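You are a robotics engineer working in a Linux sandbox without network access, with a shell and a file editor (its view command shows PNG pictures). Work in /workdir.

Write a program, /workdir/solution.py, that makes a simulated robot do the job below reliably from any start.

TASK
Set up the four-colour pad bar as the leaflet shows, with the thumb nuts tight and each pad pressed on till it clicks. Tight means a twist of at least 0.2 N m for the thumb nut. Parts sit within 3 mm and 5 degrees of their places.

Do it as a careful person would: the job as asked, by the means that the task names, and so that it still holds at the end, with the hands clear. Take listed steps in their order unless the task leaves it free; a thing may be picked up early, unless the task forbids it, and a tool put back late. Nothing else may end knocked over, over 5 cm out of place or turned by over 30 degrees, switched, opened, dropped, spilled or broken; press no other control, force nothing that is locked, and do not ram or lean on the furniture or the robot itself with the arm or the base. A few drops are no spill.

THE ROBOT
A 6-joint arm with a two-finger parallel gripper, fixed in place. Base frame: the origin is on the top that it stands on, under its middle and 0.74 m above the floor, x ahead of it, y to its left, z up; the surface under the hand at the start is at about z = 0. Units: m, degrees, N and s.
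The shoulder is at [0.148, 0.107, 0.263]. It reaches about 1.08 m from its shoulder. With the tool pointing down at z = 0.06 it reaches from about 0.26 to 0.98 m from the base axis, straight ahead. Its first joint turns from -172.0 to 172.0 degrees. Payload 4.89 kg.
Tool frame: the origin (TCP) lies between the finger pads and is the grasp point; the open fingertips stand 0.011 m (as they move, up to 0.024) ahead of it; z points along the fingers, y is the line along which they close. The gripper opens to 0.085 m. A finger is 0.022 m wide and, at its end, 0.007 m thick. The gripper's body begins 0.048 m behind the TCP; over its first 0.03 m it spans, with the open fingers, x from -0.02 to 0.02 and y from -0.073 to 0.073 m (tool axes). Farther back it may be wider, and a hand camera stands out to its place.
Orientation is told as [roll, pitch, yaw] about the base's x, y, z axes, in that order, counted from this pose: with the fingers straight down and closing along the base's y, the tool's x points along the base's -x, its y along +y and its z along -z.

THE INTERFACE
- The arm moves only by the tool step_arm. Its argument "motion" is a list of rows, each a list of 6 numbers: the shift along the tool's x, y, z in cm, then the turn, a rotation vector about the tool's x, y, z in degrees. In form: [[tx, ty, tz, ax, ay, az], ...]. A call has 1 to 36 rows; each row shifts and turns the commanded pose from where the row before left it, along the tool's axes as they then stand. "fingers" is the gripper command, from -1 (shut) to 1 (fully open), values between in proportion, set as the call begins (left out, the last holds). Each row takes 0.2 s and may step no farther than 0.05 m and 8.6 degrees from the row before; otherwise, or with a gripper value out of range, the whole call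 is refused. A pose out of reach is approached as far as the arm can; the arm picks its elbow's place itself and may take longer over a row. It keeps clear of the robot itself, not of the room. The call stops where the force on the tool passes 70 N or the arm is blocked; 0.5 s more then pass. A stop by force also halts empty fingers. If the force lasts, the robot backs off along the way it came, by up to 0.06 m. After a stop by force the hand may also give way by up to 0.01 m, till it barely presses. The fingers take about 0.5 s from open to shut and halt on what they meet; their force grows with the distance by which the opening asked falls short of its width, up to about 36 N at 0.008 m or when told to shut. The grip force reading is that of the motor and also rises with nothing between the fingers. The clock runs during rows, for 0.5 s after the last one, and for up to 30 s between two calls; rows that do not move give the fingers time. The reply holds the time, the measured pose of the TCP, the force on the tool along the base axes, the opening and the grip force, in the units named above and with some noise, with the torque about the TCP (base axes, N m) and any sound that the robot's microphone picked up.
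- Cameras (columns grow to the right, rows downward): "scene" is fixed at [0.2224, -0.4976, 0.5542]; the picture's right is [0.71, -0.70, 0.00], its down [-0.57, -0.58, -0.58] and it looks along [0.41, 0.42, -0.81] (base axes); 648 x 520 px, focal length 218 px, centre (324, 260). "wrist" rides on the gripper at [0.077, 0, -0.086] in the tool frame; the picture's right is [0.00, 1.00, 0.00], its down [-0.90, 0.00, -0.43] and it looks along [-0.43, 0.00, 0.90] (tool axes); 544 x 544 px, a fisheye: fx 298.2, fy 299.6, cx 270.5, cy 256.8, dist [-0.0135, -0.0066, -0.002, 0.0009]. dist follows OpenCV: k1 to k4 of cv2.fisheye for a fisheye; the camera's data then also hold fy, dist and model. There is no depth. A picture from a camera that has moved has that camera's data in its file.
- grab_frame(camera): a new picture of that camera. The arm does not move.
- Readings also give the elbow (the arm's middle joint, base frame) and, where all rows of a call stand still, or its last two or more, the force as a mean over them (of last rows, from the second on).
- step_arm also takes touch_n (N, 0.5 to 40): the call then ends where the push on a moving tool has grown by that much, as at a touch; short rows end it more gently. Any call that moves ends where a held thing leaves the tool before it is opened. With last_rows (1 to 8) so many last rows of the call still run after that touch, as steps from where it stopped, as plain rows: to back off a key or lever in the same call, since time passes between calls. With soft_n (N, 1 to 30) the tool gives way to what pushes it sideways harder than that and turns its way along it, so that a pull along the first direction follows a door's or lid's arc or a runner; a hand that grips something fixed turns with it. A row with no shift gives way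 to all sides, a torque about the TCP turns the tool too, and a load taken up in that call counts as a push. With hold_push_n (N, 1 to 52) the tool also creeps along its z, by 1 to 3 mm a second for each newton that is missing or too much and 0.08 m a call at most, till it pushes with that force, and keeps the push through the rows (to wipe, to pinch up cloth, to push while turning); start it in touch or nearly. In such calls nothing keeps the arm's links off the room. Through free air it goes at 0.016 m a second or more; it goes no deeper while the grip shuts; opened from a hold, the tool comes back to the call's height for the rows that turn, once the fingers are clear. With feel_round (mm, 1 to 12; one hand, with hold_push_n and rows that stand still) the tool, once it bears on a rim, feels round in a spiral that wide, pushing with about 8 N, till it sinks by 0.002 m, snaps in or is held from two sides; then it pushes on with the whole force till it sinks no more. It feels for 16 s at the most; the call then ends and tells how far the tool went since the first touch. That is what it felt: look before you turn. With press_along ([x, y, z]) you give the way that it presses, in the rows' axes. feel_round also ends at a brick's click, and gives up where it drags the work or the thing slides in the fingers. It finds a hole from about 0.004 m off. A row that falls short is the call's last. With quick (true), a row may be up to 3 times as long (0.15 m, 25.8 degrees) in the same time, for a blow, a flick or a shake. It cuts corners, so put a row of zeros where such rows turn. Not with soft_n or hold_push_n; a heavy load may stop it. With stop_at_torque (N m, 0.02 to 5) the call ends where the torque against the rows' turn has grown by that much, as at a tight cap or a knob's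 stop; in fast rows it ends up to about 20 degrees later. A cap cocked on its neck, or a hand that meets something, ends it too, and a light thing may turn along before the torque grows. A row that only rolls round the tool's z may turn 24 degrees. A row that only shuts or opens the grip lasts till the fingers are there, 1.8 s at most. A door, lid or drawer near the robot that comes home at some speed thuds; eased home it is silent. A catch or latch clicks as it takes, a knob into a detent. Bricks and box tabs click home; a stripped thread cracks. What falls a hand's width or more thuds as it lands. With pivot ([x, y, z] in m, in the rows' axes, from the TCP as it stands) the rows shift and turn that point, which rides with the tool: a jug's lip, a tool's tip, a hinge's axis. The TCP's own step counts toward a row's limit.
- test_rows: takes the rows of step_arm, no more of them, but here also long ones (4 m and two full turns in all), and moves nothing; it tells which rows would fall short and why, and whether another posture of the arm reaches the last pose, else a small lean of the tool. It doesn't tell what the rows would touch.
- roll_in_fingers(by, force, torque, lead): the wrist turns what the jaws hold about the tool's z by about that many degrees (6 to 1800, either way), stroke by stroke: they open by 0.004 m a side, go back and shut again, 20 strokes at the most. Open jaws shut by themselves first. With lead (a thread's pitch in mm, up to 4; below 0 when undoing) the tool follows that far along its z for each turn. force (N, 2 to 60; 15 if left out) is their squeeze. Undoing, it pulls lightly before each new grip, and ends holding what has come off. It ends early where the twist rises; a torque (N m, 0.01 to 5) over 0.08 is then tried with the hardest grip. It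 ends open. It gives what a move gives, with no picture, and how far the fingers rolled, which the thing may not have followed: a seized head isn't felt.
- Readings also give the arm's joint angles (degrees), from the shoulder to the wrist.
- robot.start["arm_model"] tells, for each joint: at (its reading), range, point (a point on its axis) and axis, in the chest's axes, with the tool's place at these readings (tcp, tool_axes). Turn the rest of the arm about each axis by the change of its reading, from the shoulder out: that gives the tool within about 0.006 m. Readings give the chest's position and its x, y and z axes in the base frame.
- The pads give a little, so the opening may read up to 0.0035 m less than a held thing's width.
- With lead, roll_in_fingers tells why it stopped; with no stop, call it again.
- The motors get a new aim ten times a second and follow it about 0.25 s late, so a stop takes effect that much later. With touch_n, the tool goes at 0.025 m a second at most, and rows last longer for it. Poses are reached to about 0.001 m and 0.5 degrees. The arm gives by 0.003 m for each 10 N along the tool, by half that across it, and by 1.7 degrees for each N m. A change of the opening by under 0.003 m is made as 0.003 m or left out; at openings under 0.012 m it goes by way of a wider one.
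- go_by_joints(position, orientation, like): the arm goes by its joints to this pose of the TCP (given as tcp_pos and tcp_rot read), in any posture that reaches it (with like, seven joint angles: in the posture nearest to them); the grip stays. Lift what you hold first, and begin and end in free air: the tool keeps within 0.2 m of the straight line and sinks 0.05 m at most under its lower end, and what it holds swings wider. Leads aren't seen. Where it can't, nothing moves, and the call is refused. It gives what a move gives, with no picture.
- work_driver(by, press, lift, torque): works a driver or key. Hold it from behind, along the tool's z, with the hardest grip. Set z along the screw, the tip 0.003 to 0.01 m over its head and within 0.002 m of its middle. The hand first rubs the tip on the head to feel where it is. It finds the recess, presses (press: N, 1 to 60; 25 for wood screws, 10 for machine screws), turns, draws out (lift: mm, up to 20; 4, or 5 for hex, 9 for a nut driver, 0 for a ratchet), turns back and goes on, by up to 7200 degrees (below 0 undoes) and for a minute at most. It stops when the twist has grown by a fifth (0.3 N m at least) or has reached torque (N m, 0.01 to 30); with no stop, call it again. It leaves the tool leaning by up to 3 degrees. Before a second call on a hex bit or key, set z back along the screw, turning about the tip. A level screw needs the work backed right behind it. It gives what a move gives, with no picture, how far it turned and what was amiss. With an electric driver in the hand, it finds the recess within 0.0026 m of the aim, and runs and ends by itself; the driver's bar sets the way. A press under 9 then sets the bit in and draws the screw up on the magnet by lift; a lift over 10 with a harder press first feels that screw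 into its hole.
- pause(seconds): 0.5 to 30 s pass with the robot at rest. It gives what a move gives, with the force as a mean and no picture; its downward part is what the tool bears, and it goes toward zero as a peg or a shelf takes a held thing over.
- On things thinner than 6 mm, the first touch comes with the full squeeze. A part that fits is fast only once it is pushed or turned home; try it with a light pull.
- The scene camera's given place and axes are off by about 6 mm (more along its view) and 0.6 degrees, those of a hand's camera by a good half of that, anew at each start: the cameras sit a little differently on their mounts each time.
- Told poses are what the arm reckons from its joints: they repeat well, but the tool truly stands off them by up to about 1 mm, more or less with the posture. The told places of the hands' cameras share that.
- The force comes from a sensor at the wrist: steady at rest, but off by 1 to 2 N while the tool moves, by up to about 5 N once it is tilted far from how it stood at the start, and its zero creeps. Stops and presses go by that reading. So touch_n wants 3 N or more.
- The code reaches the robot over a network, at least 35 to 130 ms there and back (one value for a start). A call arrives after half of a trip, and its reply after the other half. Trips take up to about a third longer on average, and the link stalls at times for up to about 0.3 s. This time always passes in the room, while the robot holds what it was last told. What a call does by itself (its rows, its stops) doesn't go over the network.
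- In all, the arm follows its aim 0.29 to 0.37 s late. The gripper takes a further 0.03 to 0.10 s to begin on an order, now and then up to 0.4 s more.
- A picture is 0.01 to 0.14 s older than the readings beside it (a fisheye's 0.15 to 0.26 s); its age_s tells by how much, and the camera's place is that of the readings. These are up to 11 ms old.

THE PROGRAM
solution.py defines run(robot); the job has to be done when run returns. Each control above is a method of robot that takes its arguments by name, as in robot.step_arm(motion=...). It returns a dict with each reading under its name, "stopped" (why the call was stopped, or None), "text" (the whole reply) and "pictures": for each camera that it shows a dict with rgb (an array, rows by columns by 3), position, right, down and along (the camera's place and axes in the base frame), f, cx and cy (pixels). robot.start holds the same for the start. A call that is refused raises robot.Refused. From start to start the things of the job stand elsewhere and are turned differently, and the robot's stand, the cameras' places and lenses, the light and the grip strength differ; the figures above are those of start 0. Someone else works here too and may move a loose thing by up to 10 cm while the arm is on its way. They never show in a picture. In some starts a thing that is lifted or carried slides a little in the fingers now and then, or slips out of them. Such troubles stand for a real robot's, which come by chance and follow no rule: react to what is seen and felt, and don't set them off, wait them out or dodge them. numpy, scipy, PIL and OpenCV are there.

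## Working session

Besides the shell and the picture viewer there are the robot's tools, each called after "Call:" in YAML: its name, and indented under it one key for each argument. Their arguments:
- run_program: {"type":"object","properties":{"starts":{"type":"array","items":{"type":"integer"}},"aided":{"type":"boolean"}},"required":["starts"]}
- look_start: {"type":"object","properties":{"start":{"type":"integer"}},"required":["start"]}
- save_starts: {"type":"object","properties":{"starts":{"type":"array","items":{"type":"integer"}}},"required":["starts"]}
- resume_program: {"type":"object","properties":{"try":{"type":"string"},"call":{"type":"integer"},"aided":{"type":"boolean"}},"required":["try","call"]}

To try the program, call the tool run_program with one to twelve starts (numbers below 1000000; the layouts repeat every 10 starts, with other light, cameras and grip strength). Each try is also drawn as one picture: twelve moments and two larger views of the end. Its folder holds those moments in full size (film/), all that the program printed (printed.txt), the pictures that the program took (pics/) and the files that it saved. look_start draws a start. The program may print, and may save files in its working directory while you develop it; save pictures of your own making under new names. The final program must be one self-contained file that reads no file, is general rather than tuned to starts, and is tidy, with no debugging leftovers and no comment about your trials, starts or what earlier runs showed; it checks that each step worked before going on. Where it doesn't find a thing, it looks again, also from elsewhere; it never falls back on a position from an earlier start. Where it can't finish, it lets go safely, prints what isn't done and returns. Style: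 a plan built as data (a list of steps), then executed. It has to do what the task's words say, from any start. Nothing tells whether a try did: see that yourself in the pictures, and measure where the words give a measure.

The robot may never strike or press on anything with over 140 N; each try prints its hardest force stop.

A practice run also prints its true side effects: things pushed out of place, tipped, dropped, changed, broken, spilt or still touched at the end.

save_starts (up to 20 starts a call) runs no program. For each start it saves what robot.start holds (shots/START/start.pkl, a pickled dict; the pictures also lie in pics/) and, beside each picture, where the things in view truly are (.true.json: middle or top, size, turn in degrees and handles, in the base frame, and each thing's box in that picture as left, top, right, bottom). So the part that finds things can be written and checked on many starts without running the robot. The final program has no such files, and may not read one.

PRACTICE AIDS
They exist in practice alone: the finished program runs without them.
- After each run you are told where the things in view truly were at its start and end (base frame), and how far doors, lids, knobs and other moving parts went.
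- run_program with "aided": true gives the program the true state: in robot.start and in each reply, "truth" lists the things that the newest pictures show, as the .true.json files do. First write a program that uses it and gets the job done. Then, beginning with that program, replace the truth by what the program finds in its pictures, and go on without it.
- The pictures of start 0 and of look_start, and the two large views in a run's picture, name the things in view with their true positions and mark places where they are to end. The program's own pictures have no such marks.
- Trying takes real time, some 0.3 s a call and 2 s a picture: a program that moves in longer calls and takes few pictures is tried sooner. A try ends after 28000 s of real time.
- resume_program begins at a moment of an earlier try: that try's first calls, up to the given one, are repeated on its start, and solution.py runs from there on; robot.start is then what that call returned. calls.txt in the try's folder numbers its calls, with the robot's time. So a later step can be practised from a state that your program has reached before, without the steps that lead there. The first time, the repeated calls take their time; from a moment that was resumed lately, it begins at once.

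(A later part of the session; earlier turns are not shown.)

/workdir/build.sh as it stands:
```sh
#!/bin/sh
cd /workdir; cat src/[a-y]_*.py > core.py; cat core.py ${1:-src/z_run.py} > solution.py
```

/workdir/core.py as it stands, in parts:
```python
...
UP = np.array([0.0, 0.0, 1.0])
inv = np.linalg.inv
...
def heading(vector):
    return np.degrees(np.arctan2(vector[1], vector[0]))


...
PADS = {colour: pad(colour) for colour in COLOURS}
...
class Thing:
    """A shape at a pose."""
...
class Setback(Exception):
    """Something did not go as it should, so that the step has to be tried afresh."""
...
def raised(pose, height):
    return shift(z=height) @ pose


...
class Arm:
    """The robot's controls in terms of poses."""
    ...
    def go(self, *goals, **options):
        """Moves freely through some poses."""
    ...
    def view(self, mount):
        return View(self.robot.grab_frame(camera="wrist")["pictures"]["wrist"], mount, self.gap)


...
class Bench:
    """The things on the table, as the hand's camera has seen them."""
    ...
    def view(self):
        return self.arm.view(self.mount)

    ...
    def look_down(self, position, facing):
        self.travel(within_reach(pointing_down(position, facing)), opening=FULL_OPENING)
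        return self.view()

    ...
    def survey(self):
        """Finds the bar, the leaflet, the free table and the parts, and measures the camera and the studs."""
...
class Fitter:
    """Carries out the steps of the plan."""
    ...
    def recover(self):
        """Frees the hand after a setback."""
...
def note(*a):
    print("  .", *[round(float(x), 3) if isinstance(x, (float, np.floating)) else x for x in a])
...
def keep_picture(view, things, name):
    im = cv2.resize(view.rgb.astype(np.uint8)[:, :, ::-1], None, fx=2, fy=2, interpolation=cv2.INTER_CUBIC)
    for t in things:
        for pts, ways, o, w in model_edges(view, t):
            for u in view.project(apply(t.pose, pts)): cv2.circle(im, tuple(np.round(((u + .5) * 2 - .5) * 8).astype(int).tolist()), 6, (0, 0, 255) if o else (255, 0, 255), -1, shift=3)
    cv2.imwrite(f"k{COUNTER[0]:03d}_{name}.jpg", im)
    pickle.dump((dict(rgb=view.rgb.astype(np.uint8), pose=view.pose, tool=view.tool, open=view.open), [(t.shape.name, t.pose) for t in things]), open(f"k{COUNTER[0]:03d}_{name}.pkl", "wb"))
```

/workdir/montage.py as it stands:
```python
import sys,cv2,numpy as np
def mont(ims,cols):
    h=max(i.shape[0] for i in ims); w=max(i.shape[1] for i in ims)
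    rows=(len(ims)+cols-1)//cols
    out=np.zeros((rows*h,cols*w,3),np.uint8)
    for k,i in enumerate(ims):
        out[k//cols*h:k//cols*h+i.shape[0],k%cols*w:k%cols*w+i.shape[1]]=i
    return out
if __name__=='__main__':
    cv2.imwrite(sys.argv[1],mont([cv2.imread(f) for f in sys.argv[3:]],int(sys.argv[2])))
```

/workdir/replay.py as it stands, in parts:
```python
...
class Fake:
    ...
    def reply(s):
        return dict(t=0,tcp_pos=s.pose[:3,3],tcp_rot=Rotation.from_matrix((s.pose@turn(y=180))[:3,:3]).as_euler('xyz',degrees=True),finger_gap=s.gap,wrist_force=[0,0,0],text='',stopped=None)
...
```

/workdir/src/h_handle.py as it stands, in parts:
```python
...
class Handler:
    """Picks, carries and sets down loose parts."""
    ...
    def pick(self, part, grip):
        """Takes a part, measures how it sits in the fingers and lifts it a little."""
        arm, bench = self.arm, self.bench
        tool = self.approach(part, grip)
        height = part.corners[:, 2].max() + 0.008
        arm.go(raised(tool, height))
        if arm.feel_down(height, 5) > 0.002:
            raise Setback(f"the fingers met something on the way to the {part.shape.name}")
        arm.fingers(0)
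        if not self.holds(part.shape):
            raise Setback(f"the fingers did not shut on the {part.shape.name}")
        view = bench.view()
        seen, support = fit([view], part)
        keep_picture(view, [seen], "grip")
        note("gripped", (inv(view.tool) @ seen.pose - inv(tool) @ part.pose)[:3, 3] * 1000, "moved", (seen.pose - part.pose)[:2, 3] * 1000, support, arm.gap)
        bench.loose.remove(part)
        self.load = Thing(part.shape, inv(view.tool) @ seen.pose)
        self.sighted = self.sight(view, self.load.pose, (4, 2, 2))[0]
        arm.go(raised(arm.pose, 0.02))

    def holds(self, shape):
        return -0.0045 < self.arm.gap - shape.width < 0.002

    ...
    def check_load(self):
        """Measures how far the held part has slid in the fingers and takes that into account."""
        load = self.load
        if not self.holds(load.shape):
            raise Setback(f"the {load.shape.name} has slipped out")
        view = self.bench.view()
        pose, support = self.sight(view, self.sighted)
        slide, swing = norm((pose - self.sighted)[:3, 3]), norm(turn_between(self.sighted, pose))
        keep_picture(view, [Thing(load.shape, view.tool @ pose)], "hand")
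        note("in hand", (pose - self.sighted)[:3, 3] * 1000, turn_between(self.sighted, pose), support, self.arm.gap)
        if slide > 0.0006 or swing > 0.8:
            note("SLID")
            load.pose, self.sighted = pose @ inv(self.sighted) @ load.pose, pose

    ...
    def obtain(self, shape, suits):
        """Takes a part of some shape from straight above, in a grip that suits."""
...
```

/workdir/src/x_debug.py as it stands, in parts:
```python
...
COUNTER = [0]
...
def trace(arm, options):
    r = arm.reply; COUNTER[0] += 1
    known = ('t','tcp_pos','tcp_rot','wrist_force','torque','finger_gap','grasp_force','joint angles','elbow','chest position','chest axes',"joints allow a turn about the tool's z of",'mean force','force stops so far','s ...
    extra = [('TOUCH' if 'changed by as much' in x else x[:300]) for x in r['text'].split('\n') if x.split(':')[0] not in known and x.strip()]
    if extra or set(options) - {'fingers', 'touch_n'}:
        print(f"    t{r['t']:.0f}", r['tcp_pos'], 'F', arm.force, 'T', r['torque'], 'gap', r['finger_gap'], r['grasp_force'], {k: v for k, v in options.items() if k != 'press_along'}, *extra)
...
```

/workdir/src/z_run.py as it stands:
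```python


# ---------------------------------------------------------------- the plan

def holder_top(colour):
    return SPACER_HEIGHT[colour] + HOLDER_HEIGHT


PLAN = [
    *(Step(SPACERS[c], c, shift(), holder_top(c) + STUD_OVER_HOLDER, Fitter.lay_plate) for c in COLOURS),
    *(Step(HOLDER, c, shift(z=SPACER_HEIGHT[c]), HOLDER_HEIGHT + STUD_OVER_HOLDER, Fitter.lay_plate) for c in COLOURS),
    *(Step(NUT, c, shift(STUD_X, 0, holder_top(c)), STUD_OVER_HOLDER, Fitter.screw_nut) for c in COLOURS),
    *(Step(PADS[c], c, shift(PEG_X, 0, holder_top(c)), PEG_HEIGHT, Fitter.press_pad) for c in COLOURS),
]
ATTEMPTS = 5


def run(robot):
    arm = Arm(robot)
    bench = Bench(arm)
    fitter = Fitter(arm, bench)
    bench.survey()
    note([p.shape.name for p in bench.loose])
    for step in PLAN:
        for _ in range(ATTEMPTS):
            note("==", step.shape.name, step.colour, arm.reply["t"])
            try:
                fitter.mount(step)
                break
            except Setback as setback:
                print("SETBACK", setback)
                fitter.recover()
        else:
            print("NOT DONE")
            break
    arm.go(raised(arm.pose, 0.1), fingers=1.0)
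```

```bash
cd /workdir && cat > lg.sh <<'E'
#!/bin/sh
# compact log
grep -v "^    t" /workdir/runs/$1/printed.txt | grep -v "station\|mount\|bar marks\|\['green" | sed 's/^  \. //' | awk '/^==/{printf "\n%s | ",$0;next}{printf "%s; ",$0}' | cut -c1-${2:-420}; echo
E
chmod +x lg.sh; ./lg.sh 012_start2 | head -14; ./lg.sh 012_start0 600 | head -14; grep -n "^    t" runs/012_start2/printed.txt | grep -v "TOUCH$\|fingers rolled" | cut -c1-250; ls runs/012_start2/pics | tail -4; tail -12 runs/012_start2/calls.txt
```

```text
== green spacer green 88.7 | RELOCATE green spacer [ 0.28 -0.16  0.  ] False tilt 170.0 1.507; look green spacer [ 0.11 -0.21 -0.  ] 1.0 0.998; gripped [ 0.62  0.25 -0.13] moved [-0.55  0.82] 0.951 0.042; look green spacer [ 0.65  0.51 -0.  ] 1.0 0.999; gripped [ 0.56  0.23 -0.3 ] moved [0.01 0.7 ] 1.0 0.042; in hand [ 0.    0.01 -0.  ] [-0.   -0.04 -0.  ] 1.0 0.042; left 18.323 of 33.0 off [ 0.39 -0.16] [ 0.25 -0.03
== red spacer red 141.5 | look red spacer [ 0.06 -0.06 -0.  ] 1.0 0.998; gripped [ 0.02  0.21 -0.12] moved [-0.33  0.57] 1.0 0.042; in hand [ 0.01  0.01 -0.01] [-0.    0.01 -0.  ] 1.0 0.042; left 45.533 of 45.0 off [ 0.63 -0.49] [ 0.01 -0.04  0.08] [ 0.3  0.3 -0.8]; left 0.155 of 45.0 off [ 0.13 -0.29] [ 0.01 -0.04  0.08] [ 0.  -0.2  0. ]; 
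== blue spacer blue 168.3 | RELOCATE blue spacer [ 0.27 -0.03  0.01] False tilt 140.0 4.259; look blue spacer [ 0.03 -0.52 -0.  ] 1.0 0.999; gripped [-0.16  0.24 -0.23] moved [0.65 0.35] 1.0 0.042; look blue spacer [ 0.77 -0.01 -0.  ] 1.0 0.997; gripped [ 0.14  0.21 -0.04] moved [-0.24  0.44] 1.0 0.042; in hand [-0.01  0.01  0.03] [0.   0.02 0.  ] 1.0 0.042; left 3.953 of 37.0 off [ 0.62 -0.04] [-0.    0.22 -0.17] [-
== yellow spacer yellow 223.5 | look yellow spacer [-3.62 -4.41 -0.  ] 0.194 -0.08; gone yellow spacer [ 0.33 -0.28  0.01] 0.194 -0.08; SETBACK the yellow spacer is no longer where it was; 
== yellow spacer yellow 232.0 | look yellow spacer [-0.26 -0.48  0.  ] 0.992 1.0; gripped [0.73 0.25 0.64] moved [0.04 0.47] 0.992 0.042; agree [-0.87  1.11  0.83] [-0.07 -0.12 -0.07]; in hand [ 0.12 -0.02 -0.21] [ 0.   -0.09 -0.  ] 1.0 0.042; left -0.157 of 41.0 off [ 0.09 -0.04] [-0.07 -0.12 -0.07] [-1.5   0.43  4.92]; 
== holder green 283.2 | look holder [-0.07 -0.51 -0.  ] 1.0 0.988; gripped [-0.44  0.22 -0.37] moved [0.51 0.32] 1.0 0.042; agree [0.81 1.04 0.84] [-0.04  0.03 -0.11]; in hand [-0.03  0.03  0.16] [ 0.    0.14 -0.  ] 0.995 0.042; left 0.078 of 25.0 off [ 0.16 -0.31] [ 0.06  0.03 -0.01] [-0.3 -0.1  0.7]; 
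== holder red 315.1 | look holder [-0.32 -0.29 -0.  ] 0.995 0.993; gripped [-0.22  0.22 -0.21] moved [0.38 0.29] 0.995 0.042; in hand [0.07 0.02 0.11] [ 0.   -0.11 -0.  ] 0.995 0.042; left 0.63 of 25.0 off [-0.05 -0.09] [0.03 0.02 0.16] [0.4 0.1 0.7]; 
== holder blue 344.6 | look holder [-0.14 -0.07 -0.  ] 1.0 0.979; gripped [0.34 0.26 0.31] moved [ 0.24 -0.04] 1.0 0.042; in hand [0.   0.   0.02] [-0.   -0.06 -0.  ] 0.995 0.042; left 0.113 of 25.0 off [ 0.23 -0.35] [-0.07 -0.04  0.06] [-0.9 -0.2  0.6]; 
== holder yellow 366.5 | RELOCATE holder [ 1.   -0.11  0.  ] False tilt 160.0 1.692; look holder [-0.57 -0.37 -0.  ] 0.905 0.941; gripped [-0.44  0.19  0.13] moved [0.23 0.54] 0.879 0.042; look holder [ 0.18 -0.01  0.  ] 0.97 0.977; gripped [-0.36  0.18  0.54] moved [0.46 0.44] 0.926 0.042; in hand [ 0.03  0.04 -0.06] [-0.   -0.08 -0.  ] 0.995 0.042; left 24.666 of 25.0 off [0.55 0.26] [-0.22 -0.09 -0.05] [ 0.  -0.5 
== nut green 417.3 | look nut [-0.13 -0.02 -0.  ] 0.95 0.911; gripped [-0.21  0.04  0.04] moved [0.52 0.36] 1.0 0.026; in hand [ 0.01 -0.01 -0.08] [-0.06 -0.11  0.  ] 0.988 0.026; left 14.789 of 15.0 off [ 0.23 -0.19] [ 0.19 -0.02 -0.2 ] [-1.2 -1.6 -1.1]; left 7.17 of 15.0 off [-0.17 -0.19] [ 0.29 -0.02 -0.1 ] [0.3 0.  1.5]; sank 9.5 the twist at the wrist rose to the torque asked for; 
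== nut red 601.5 | look nut [-0.18 -0.13 -0.  ] 0.95 1.0; gripped [0.6  0.17 0.22] moved [0.03 0.46] 0.952 0.024; in hand [-0.15  0.03  0.21] [-0.    0.14  0.  ] 0.939 0.024; left 7.425 of 15.0 off [-0.1  -0.52] [-0.2  -0.04  0.1 ] [ 0.2 -0.2  1.4]; sank 6.9 the twist at the wrist rose to the torque asked for; 
== nut blue 784.7 | RELOCATE nut [0.32 0.07 0.01] False tilt 170.0 1.366; agree [-0.54  1.51 -0.56] [-0.16  0.3   0.34]; look nut [0.05 0.29 0.  ] 0.959 1.0; gripped [0.36 0.15 0.21] moved [-0.1   0.04] 1.0 0.026; look nut [0.49 0.76 0.  ] 0.911 1.0; gripped [-0.18  0.03  0.09] moved [0.38 0.51] 0.988 0.026; in hand [-0.1   0.02  0.11] [-0.02  0.07 -0.  ] 0.953 0.026; left 14.906 of 15.0 off [-0.11  0.04] [-0.01  0.2
== nut yellow 997.2 | RELOCATE nut [ 0.97 -0.28  0.01] False tilt 160.0 1.638; agree [ 0.23  1.91 -0.07] [-0.3  -0.1  -0.01]; look nut [-0.38 -0.35 -0.  ] 0.955 1.0; gripped [-0.35  0.12 -0.16] moved [0.58 0.32] 0.966 0.026; look nut [-0.34  0.45 -0.  ] 0.981 1.0; gripped [-0.85  0.17  0.  ] moved [ 0.36 -0.18] 0.908 0.026; in hand [-0.1  -0.04  0.09] [-0.04 -0.07 -0.  ] 0.977 0.026; left 7.579 of 15.0 off [ 0.15 -0.

== green spacer green 88.5 | look green spacer [0.09 0.22 0.  ] 0.918 0.998; gripped [-0.6   0.07  0.69] moved [0.25 0.22] 0.976 0.042; in hand [-0.07  0.02 -0.03] [-0.    0.34 -0.  ] 1.0 0.042; left 0.226 of 33.0 off [-0.46 -0.22] [-0.16  0.17  0.16] [ 0.1 -1.8  0.7]; 
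== red spacer red 118.7 | look red spacer [-7.5  -4.76 -0.  ] 0.1 -0.08; gone red spacer [ 0.19 -0.32  0.01] 0.1 -0.08; SETBACK the red spacer is no longer where it was; 
== red spacer red 128.0 | look red spacer [-3.9   7.48 -0.  ] 0.29 0.249; gone red spacer [ 0.13 -0.29  0.01] 0.29 0.249; SETBACK the red spacer is no longer where it was; 
== red spacer red 134.7 | RELOCATE red spacer [ 0.11 -0.27  0.01] False tilt 180.0 2.395; look red spacer [-0.27 -0.16 -0.  ] 0.918 1.0; agree [-0.02  0.62 -3.38] [-0.08 -0.16 -0.06]; SETBACK the fingers met something on the way to the red spacer; 
== red spacer red 159.7 | look red spacer [ 0.07  0.28 -0.  ] 0.976 1.0; gripped [-0.36  0.09  0.68] moved [-0.51 -0.14] 0.742 0.042; agree [ 77.25 151.7    0.63] [-0.1   0.19 77.29]; SETBACK a move fell short by 0.170 m (stopped in row 16: the held thing left the tool; the commanded pose is now the measured one); 
== red spacer red 175.8 | look red spacer [-0.27  0.1  -0.  ] 0.992 0.98; gripped [-0.8   0.07 -0.04] moved [0.09 0.2 ] 0.996 0.042; in hand [ 0.14  0.   -0.23] [ 0.   -0.03  0.  ] 0.992 0.042; left 0.051 of 45.0 off [ 0.24 -0.65] [0.05 0.1  0.2 ] [ 0.1 -1.3  0.5]; 
== blue spacer blue 214.3 | RELOCATE blue spacer [ 0.21 -0.19  0.01] False tilt 150.0 3.004; look blue spacer [ 0.14 -0.06 -0.  ] 1.0 0.999; gripped [0.03 0.1  0.8 ] moved [-0.07 -0.06] 0.989 0.042; look blue spacer [-0.5   0.25 -0.  ] 0.975 0.999; gripped [-0.07  0.07  0.22] moved [-0.11  0.21] 0.899 0.042; in hand [ 0.07  0.01 -0.14] [ 0.    0.01 -0.  ] 1.0 0.042; left 0.302 of 37.0 off [ 0.05 -0.42] [-0.1   0.07  0.13] [ 0.2 -0.8  0.6]; 
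== yellow spacer yellow 263.1 | agree [-0.25 -0.25 -1.5 ] [ 0.3   0.1  -0.02]; look yellow spacer [-0.79 -0.14 -0.  ] 0.97 1.0; gripped [0.75 0.03 0.3 ] moved [0.26 0.15] 0.972 0.042; in hand [ 0.04 -0.04  0.05] [ 0.   -0.02  0.  ] 0.996 0.042; left -0.086 of 41.0 off [-0.19 -0.05] [ 0.13 -0.02  0.14] [-1.27  1.14  5.21]; 
== holder green 295.5 | look holder [-0.29 -0.08 -0.  ] 0.937 0.994; gripped [0.22 0.08 0.39] moved [-0.26  0.06] 0.986 0.042; in hand [-0.96 -0.01  1.67] [-0.    1.36  0.  ] 0.678 0.042; SLID; left -0.585 of 25.0 off [0.06 0.25] [ 0.34 -0.25 -0.12] [-0.6 -1.   0.6]; 
== holder red 320.9 | look holder [-0.66  0.15 -0.  ] 1.0 0.994; gripped [0.17 0.11 1.1 ] moved [-0.19 -0.63] 0.995 0.042; in hand [-0.38 -0.05  0.66] [-0.    0.57 -0.  ] 0.645 0.042; SLID; left -0.664 of 25.0 off [0.16 0.21] [ 0.17 -0.11 -0.  ] [-0.7 -0.2 -0.3]; 
== holder blue 353.5 | DRAG holder [ 0.59 -0.75  0.  ] [-0.03  0.06  0.  ] tilt 165.0; look holder [-0.61 -0.05  0.  ] 0.958 0.989; agree [-1.1   1.18  0.31] [-0.22 -0.18 -0.12]; agree [ 1.34 -2.24  4.67] [ 0. -0. -0.]; look holder [ 3.74 -4.68  0.  ] 0.955 0.994; gripped [-0.07  0.05  0.31] moved [-0.39  0.77] 0.858 0.042; in hand [-0.51 -0.01  0.6 ] [-0.    0.55 -0.  ] 0.675 0.042; SLID; left 23.83 of 25.0 off [-0.46  0.11] [-0.04 -0.27  0.07] [ 1.   0.9 -1.6]; left 2.502 of 25.0 off [-0.16  0.11] [-0.04 -0.17  0.07] [-0.6 -0.4 -1.7]; agree [ 0.67  0.04 -2.55] [-0.02 -0.15  0.05]; left -0.44
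== holder yellow 403.1 | DRAG holder [ 0.73 -0.79  0.  ] [-0.13  0.13  0.  ] tilt 145.0; agree [ 1.84  0.57 -1.14] [-0.1  -0.28 -0.48]; look holder [-0.45  0.21 -0.  ] 1.0 0.989; agree [ 0.02 -2.96  2.92] [ 0.43 -0.27  0.38]; look holder [ 2.97 -2.16 -0.  ] 1.0 0.988; gripped [0.03 0.02 0.39] moved [-0.2  -0.02] 0.995 0.042; in hand [-0.28  0.08  3.19] [-0.    0.01 -0.  ] 0.709 0.042; SLID; left -0.501 of 25.0 off [0.41 0.62] [ 0.15 -0.25  0.09] [-1.6 -0.8  0. ]; 
== nut green 449.0 | look nut [-0.16 -0.11 -0.  ] 0.882 1.0; gripped [-0.28  0.08 -0.05] moved [-0.   -0.03] 1.0 0.024; in hand [-0.13 -0.02  0.06] [-0.42 -0.01 -0.  ] 1.0 0.024; left 7.756 of 15.0 off [-0.1  -0.43] [ 0.13 -0.16 -0.09] [-1.  -0.3  0.6]; sank 9.0 the twist at the wrist rose to the torque asked for; 
387_wrist.json
387_wrist.png
394_wrist.json
394_wrist.png
339 1245.9 s step_arm
340 1248.1 s step_arm
341 1249.6 s step_arm
342 1251.5 s step_arm
343 1252.8 s step_arm
344 1252.9 s grab_frame
345 1254.4 s step_arm
346 1258.5 s step_arm
347 1260.7 s step_arm
348 1262.2 s step_arm
349 1264.1 s step_arm
350 1266.0 s step_arm
```

```bash
cd /workdir && ls runs/012_start0 | grep jpg | tr '\n' ' '; cat > mk.py <<'E'
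import cv2,sys,glob
from montage import mont
run=sys.argv[1]; size=int(sys.argv[2]); cols=int(sys.argv[3])
ims=[]
for k in sys.argv[4:]:
    for f in sorted(glob.glob(f'runs/{run}/k{k}*.jpg')):
        im=cv2.resize(cv2.imread(f),(size,size),interpolation=cv2.INTER_AREA); cv2.putText(im,f.split('/')[-1][:-4],(5,18),0,.6,(255,255,255),2); ims.append(im)
cv2.imwrite('v/a.png',mont(ims,cols))
E
```

```text
k024_grip.jpg k026_hand.jpg k030_set.jpg k031_look.jpg k034_look.jpg k047_grip.jpg k057_grip.jpg k059_hand.jpg k063_set.jpg k067_grip.jpg k076_grip.jpg k078_hand.jpg k082_set.jpg k087_grip.jpg k089_hand.jpg k093_set.jpg k097_grip.jpg k099_hand.jpg k103_set.jpg k107_grip.jpg k110_hand.jpg k114_set.jpg k124_grip.jpg k126_hand.jpg k135_set.jpg k146_grip.jpg k148_hand.jpg k152_set.jpg k156_grip.jpg k158_hand.jpg k164_set.jpg k168_grip.jpg k170_hand.jpg k176_set.jpg k180_grip.jpg k182_hand.jpg k188_set.jpg k192_grip.jpg k194_hand.jpg k200_set.jpg 
```

```bash
cd /workdir && python mk.py 012_start0 544 3 034 047 099 148 152 200
```

```text
(no output)
```

View /workdir/v/a.png

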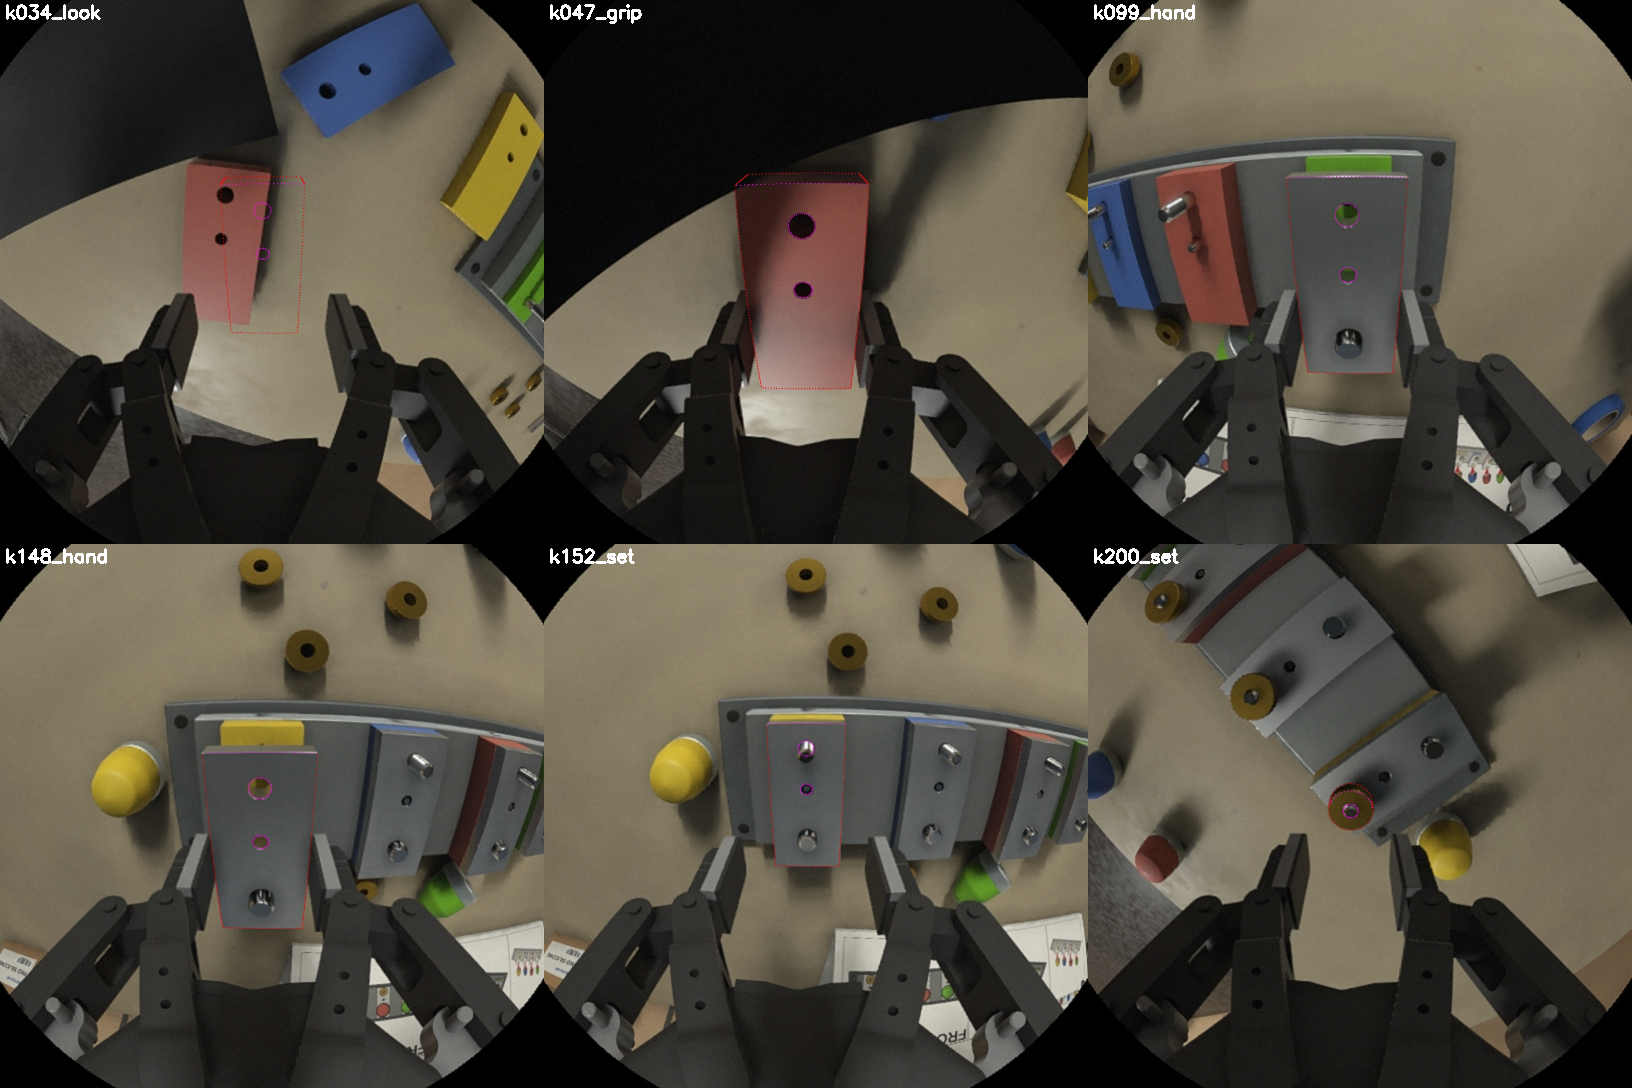

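```bash
cd /workdir && python - <<'E'
p='src/h_handle.py'; s=open(p).read()
s=s.replace('''        if not self.holds(part.shape):
            raise Setback(f"the fingers did not''','''        if not self.holds(part.shape):
            keep_picture(bench.view(), [part], "miss"); note("gap", arm.gap * 1000)
            raise Setback(f"the fingers did not''')
s=s.replace("if slide > 0.0006 or swing > 0.8:","if slide > 0.001 or swing > 1:")
open(p,'w').write(s)
E
cat > e3.py <<'E'


def run(robot):
    arm = Arm(robot); bench = Bench(arm); f = Fitter(arm, bench); h = f.handler
    bench.survey()
    Handler.holds = lambda self, shape: (note("gap", arm.gap*1000), arm.gap > 0.03)[1]
    for k in range(2):
        try:
            h.obtain(PADS["green"], lambda p, g: True)
            h.check_load(); break
        except Setback as s:
            print(s); f.recover()
E
./build.sh e3.py
```

```text
(no output)
```

Call:
run_program:
  starts: [2]

```text
start 2: the program ran to its end; ended at 131 s after 58 calls; force stops 0; side effects: pb pad0 is still touched; picture: runs/013_start2/film.png
truly, at the start (base frame, m): spacer block middle [0.284, -0.164, 0.004], turned -82.0 degrees; pad holder middle [0.76, -0.189, 0.009], turned 179.0 degrees; spacer block middle [0.462, -0.255, 0.01], turned -52.0 degrees; pad holder middle [0.861, -0.008, 0.009], turned -179.0 degrees; spacer block middle [0.272, -0.028, 0.006], turned 3.0 degrees; pad holder middle [0.654, -0.168, 0.009], turned 39.0 degrees; spacer block middle [0.331, -0.28, 0.008], turned 21.0 degrees; pad holder middle [0.996, -0.112, 0.009], turned -82.0 degrees; thumb nut middle [0.398, 0.112, 0.007], turned -20.0 degrees; silicone pad middle [0.841, -0.132, 0.02], turned 132.0 degrees; thumb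 nut middle [0.319, 0.069, 0.007], turned -91.0 degrees; silicone pad middle [0.459, -0.157, 0.022], turned 166.0 degrees; thumb nut middle [0.393, 0.031, 0.007], turned -155.0 degrees; silicone pad middle [0.354, -0.034, 0.026], turned 157.0 degrees; thumb nut middle [0.973, -0.28, 0.007], turned 105.0 degrees; silicone pad middle [0.619, -0.285, 0.024], turned 44.0 degrees
truly, at the end (base frame, m): spacer block middle [0.284, -0.164, 0.004], turned -82.0 degrees; pad holder middle [0.76, -0.189, 0.009], turned 179.0 degrees; spacer block middle [0.462, -0.255, 0.01], turned -52.0 degrees; pad holder middle [0.861, -0.008, 0.009], turned -179.0 degrees; spacer block middle [0.272, -0.028, 0.006], turned 3.0 degrees; pad holder middle [0.654, -0.168, 0.009], turned 39.0 degrees; spacer block middle [0.331, -0.28, 0.008], turned 21.0 degrees; pad holder middle [0.996, -0.112, 0.009], turned -82.0 degrees; thumb nut middle [0.398, 0.112, 0.007], turned -20.0 degrees; silicone pad middle [0.58, 0.079, 0.048], turned 0.0 degrees; thumb nut middle [0.319, 0.069, 0.007], turned -91.0 degrees; silicone pad middle [0.459, -0.157, 0.022], turned 166.0 degrees; thumb nut middle [0.393, 0.031, 0.007], turned -155.0 degrees; silicone pad middle [0.354, -0.034, 0.026], turned 157.0 degrees; thumb nut middle [0.973, -0.28, 0.007], turned 105.0 degrees; silicone pad middle [0.619, -0.285, 0.024], turned 44.0 degrees
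  . bar marks 0.582
  . mount [-2.55  1.56 -2.42] [0.17 0.05 0.16] [0.94 0.99 0.94 0.94]
  . mount [-1.81  0.52 -1.17] [0.08 0.13 0.17] [0.9  0.95 0.97 0.97 0.97 0.98 0.95 0.97 0.99]
  . green station [ 0.06 -0.09] 0.926
  . red station [-0.1   0.13] 0.924
  . blue station [-0.06  0.09] 0.925
  . yellow station [ 0.1  -0.18] 0.902
  . RELOCATE green pad [ 0.84 -0.13  0.02] True tilt 158.0 0.374
  . look green pad [-0.77 -0.61  0.  ] 0.848 1.0
  . gap 37.6
  . gripped [ 0.55 -2.74  1.61] moved [-1.59 -1.65] 0.462 0.038
    t116 [0.5916, 0.0774, 0.0259] F [-1.2  0.6 -1.6] T [-0.05, 0.05, 0.05] gap 0.0428 36.1 {'touch_n': 4} TOUCH
  . look green pad [ 0.81  3.36 -0.  ] 0.814 1.0
  . gap 43.7
  . gripped [-0.19  0.24  0.  ] moved [0.02 0.45] 0.975 0.044
  . gap 43.7
  . in hand [-0.06 -0.    0.01] [ 0.01  0.08 -0.  ] 1.0 0.044
```

```bash
cd /workdir && python mk.py 013_start2 800 2 '*_grip'
```

```text
(no output)
```

View /workdir/v/a.png

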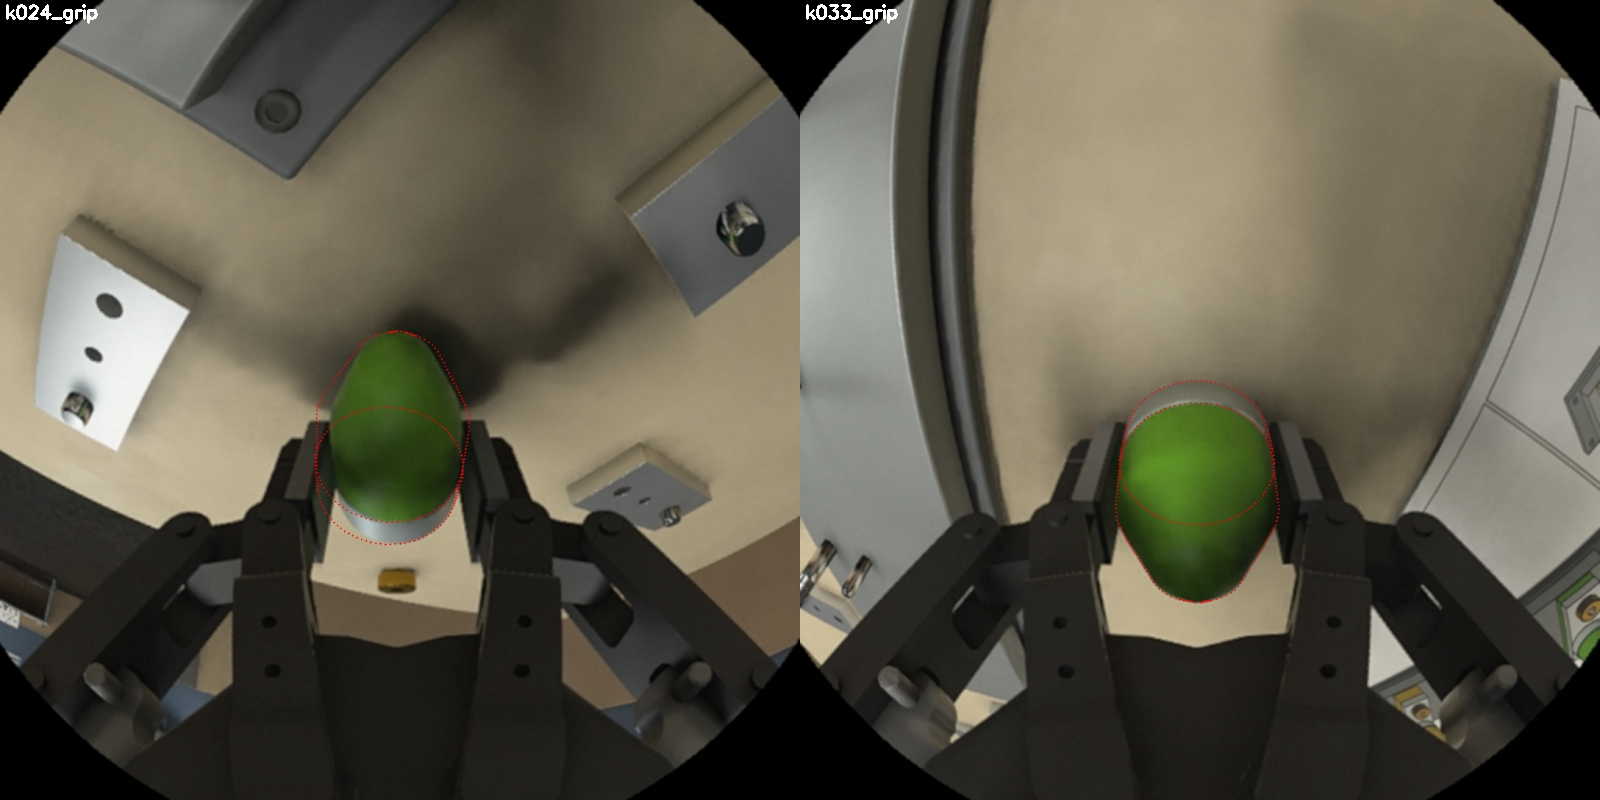

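```bash
cd /workdir && python - <<'E'
p='src/h_handle.py'; s=open(p).read()
s=s.replace("return -0.0045 < self.arm.gap - shape.width < 0.002",'''return -(0.014 if shape.kind == "pad" else 0.0045) < self.arm.gap - shape.width < 0.002''')
s=s.replace("self.load = Thing(part.shape, inv(view.tool) @ seen.pose)","self.load = Thing(part.shape, inv(view.tool) @ (seen if support > 0.55 else part).pose)")
open(p,'w').write(s)
p='src/x_debug.py'; s=open(p).read()
s=s.replace('''    r = arm.reply; COUNTER[0] += 1
''','''    r = arm.reply; COUNTER[0] += 1
''')
s+='''
def dump_state(bench, name):
    pack = lambda t: (t.shape.name, t.pose)
    pickle.dump(dict(mount=bench.mount, places=bench.places[0, 0], table=bench.table.astype(np.float16), stations=bench.stations, fixtures=[pack(t) for t in bench.fixtures],
                     loose=[pack(t) for t in bench.loose], fitted={(k[0].name, k[1]): pack(t) for k, t in bench.fitted.items()}, t=bench.arm.reply["t"]), open(f"state_{name}.pkl", "wb"))
'''
open(p,'w').write(s)
p='src/z_run.py'; s=open(p).read()
s=s.replace('''    for step in PLAN:
''','''    for step in PLAN:
        dump_state(bench, PLAN.index(step) if False else [s is step for s in PLAN].index(True))
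''')
s=s.replace('''    arm.go(raised(arm.pose, 0.1), fingers=1.0)
''','''    arm.go(raised(arm.pose, 0.1), fingers=1.0)
    keep_picture(bench.look_down(bench.bar.middle + UP * 0.2, heading(bench.bar.pose[:, 1]) + 180), bench.fitted.values(), "end")
    note("END")
''')
open(p,'w').write(s)
E
./build.sh
```

```text
(no output)
```

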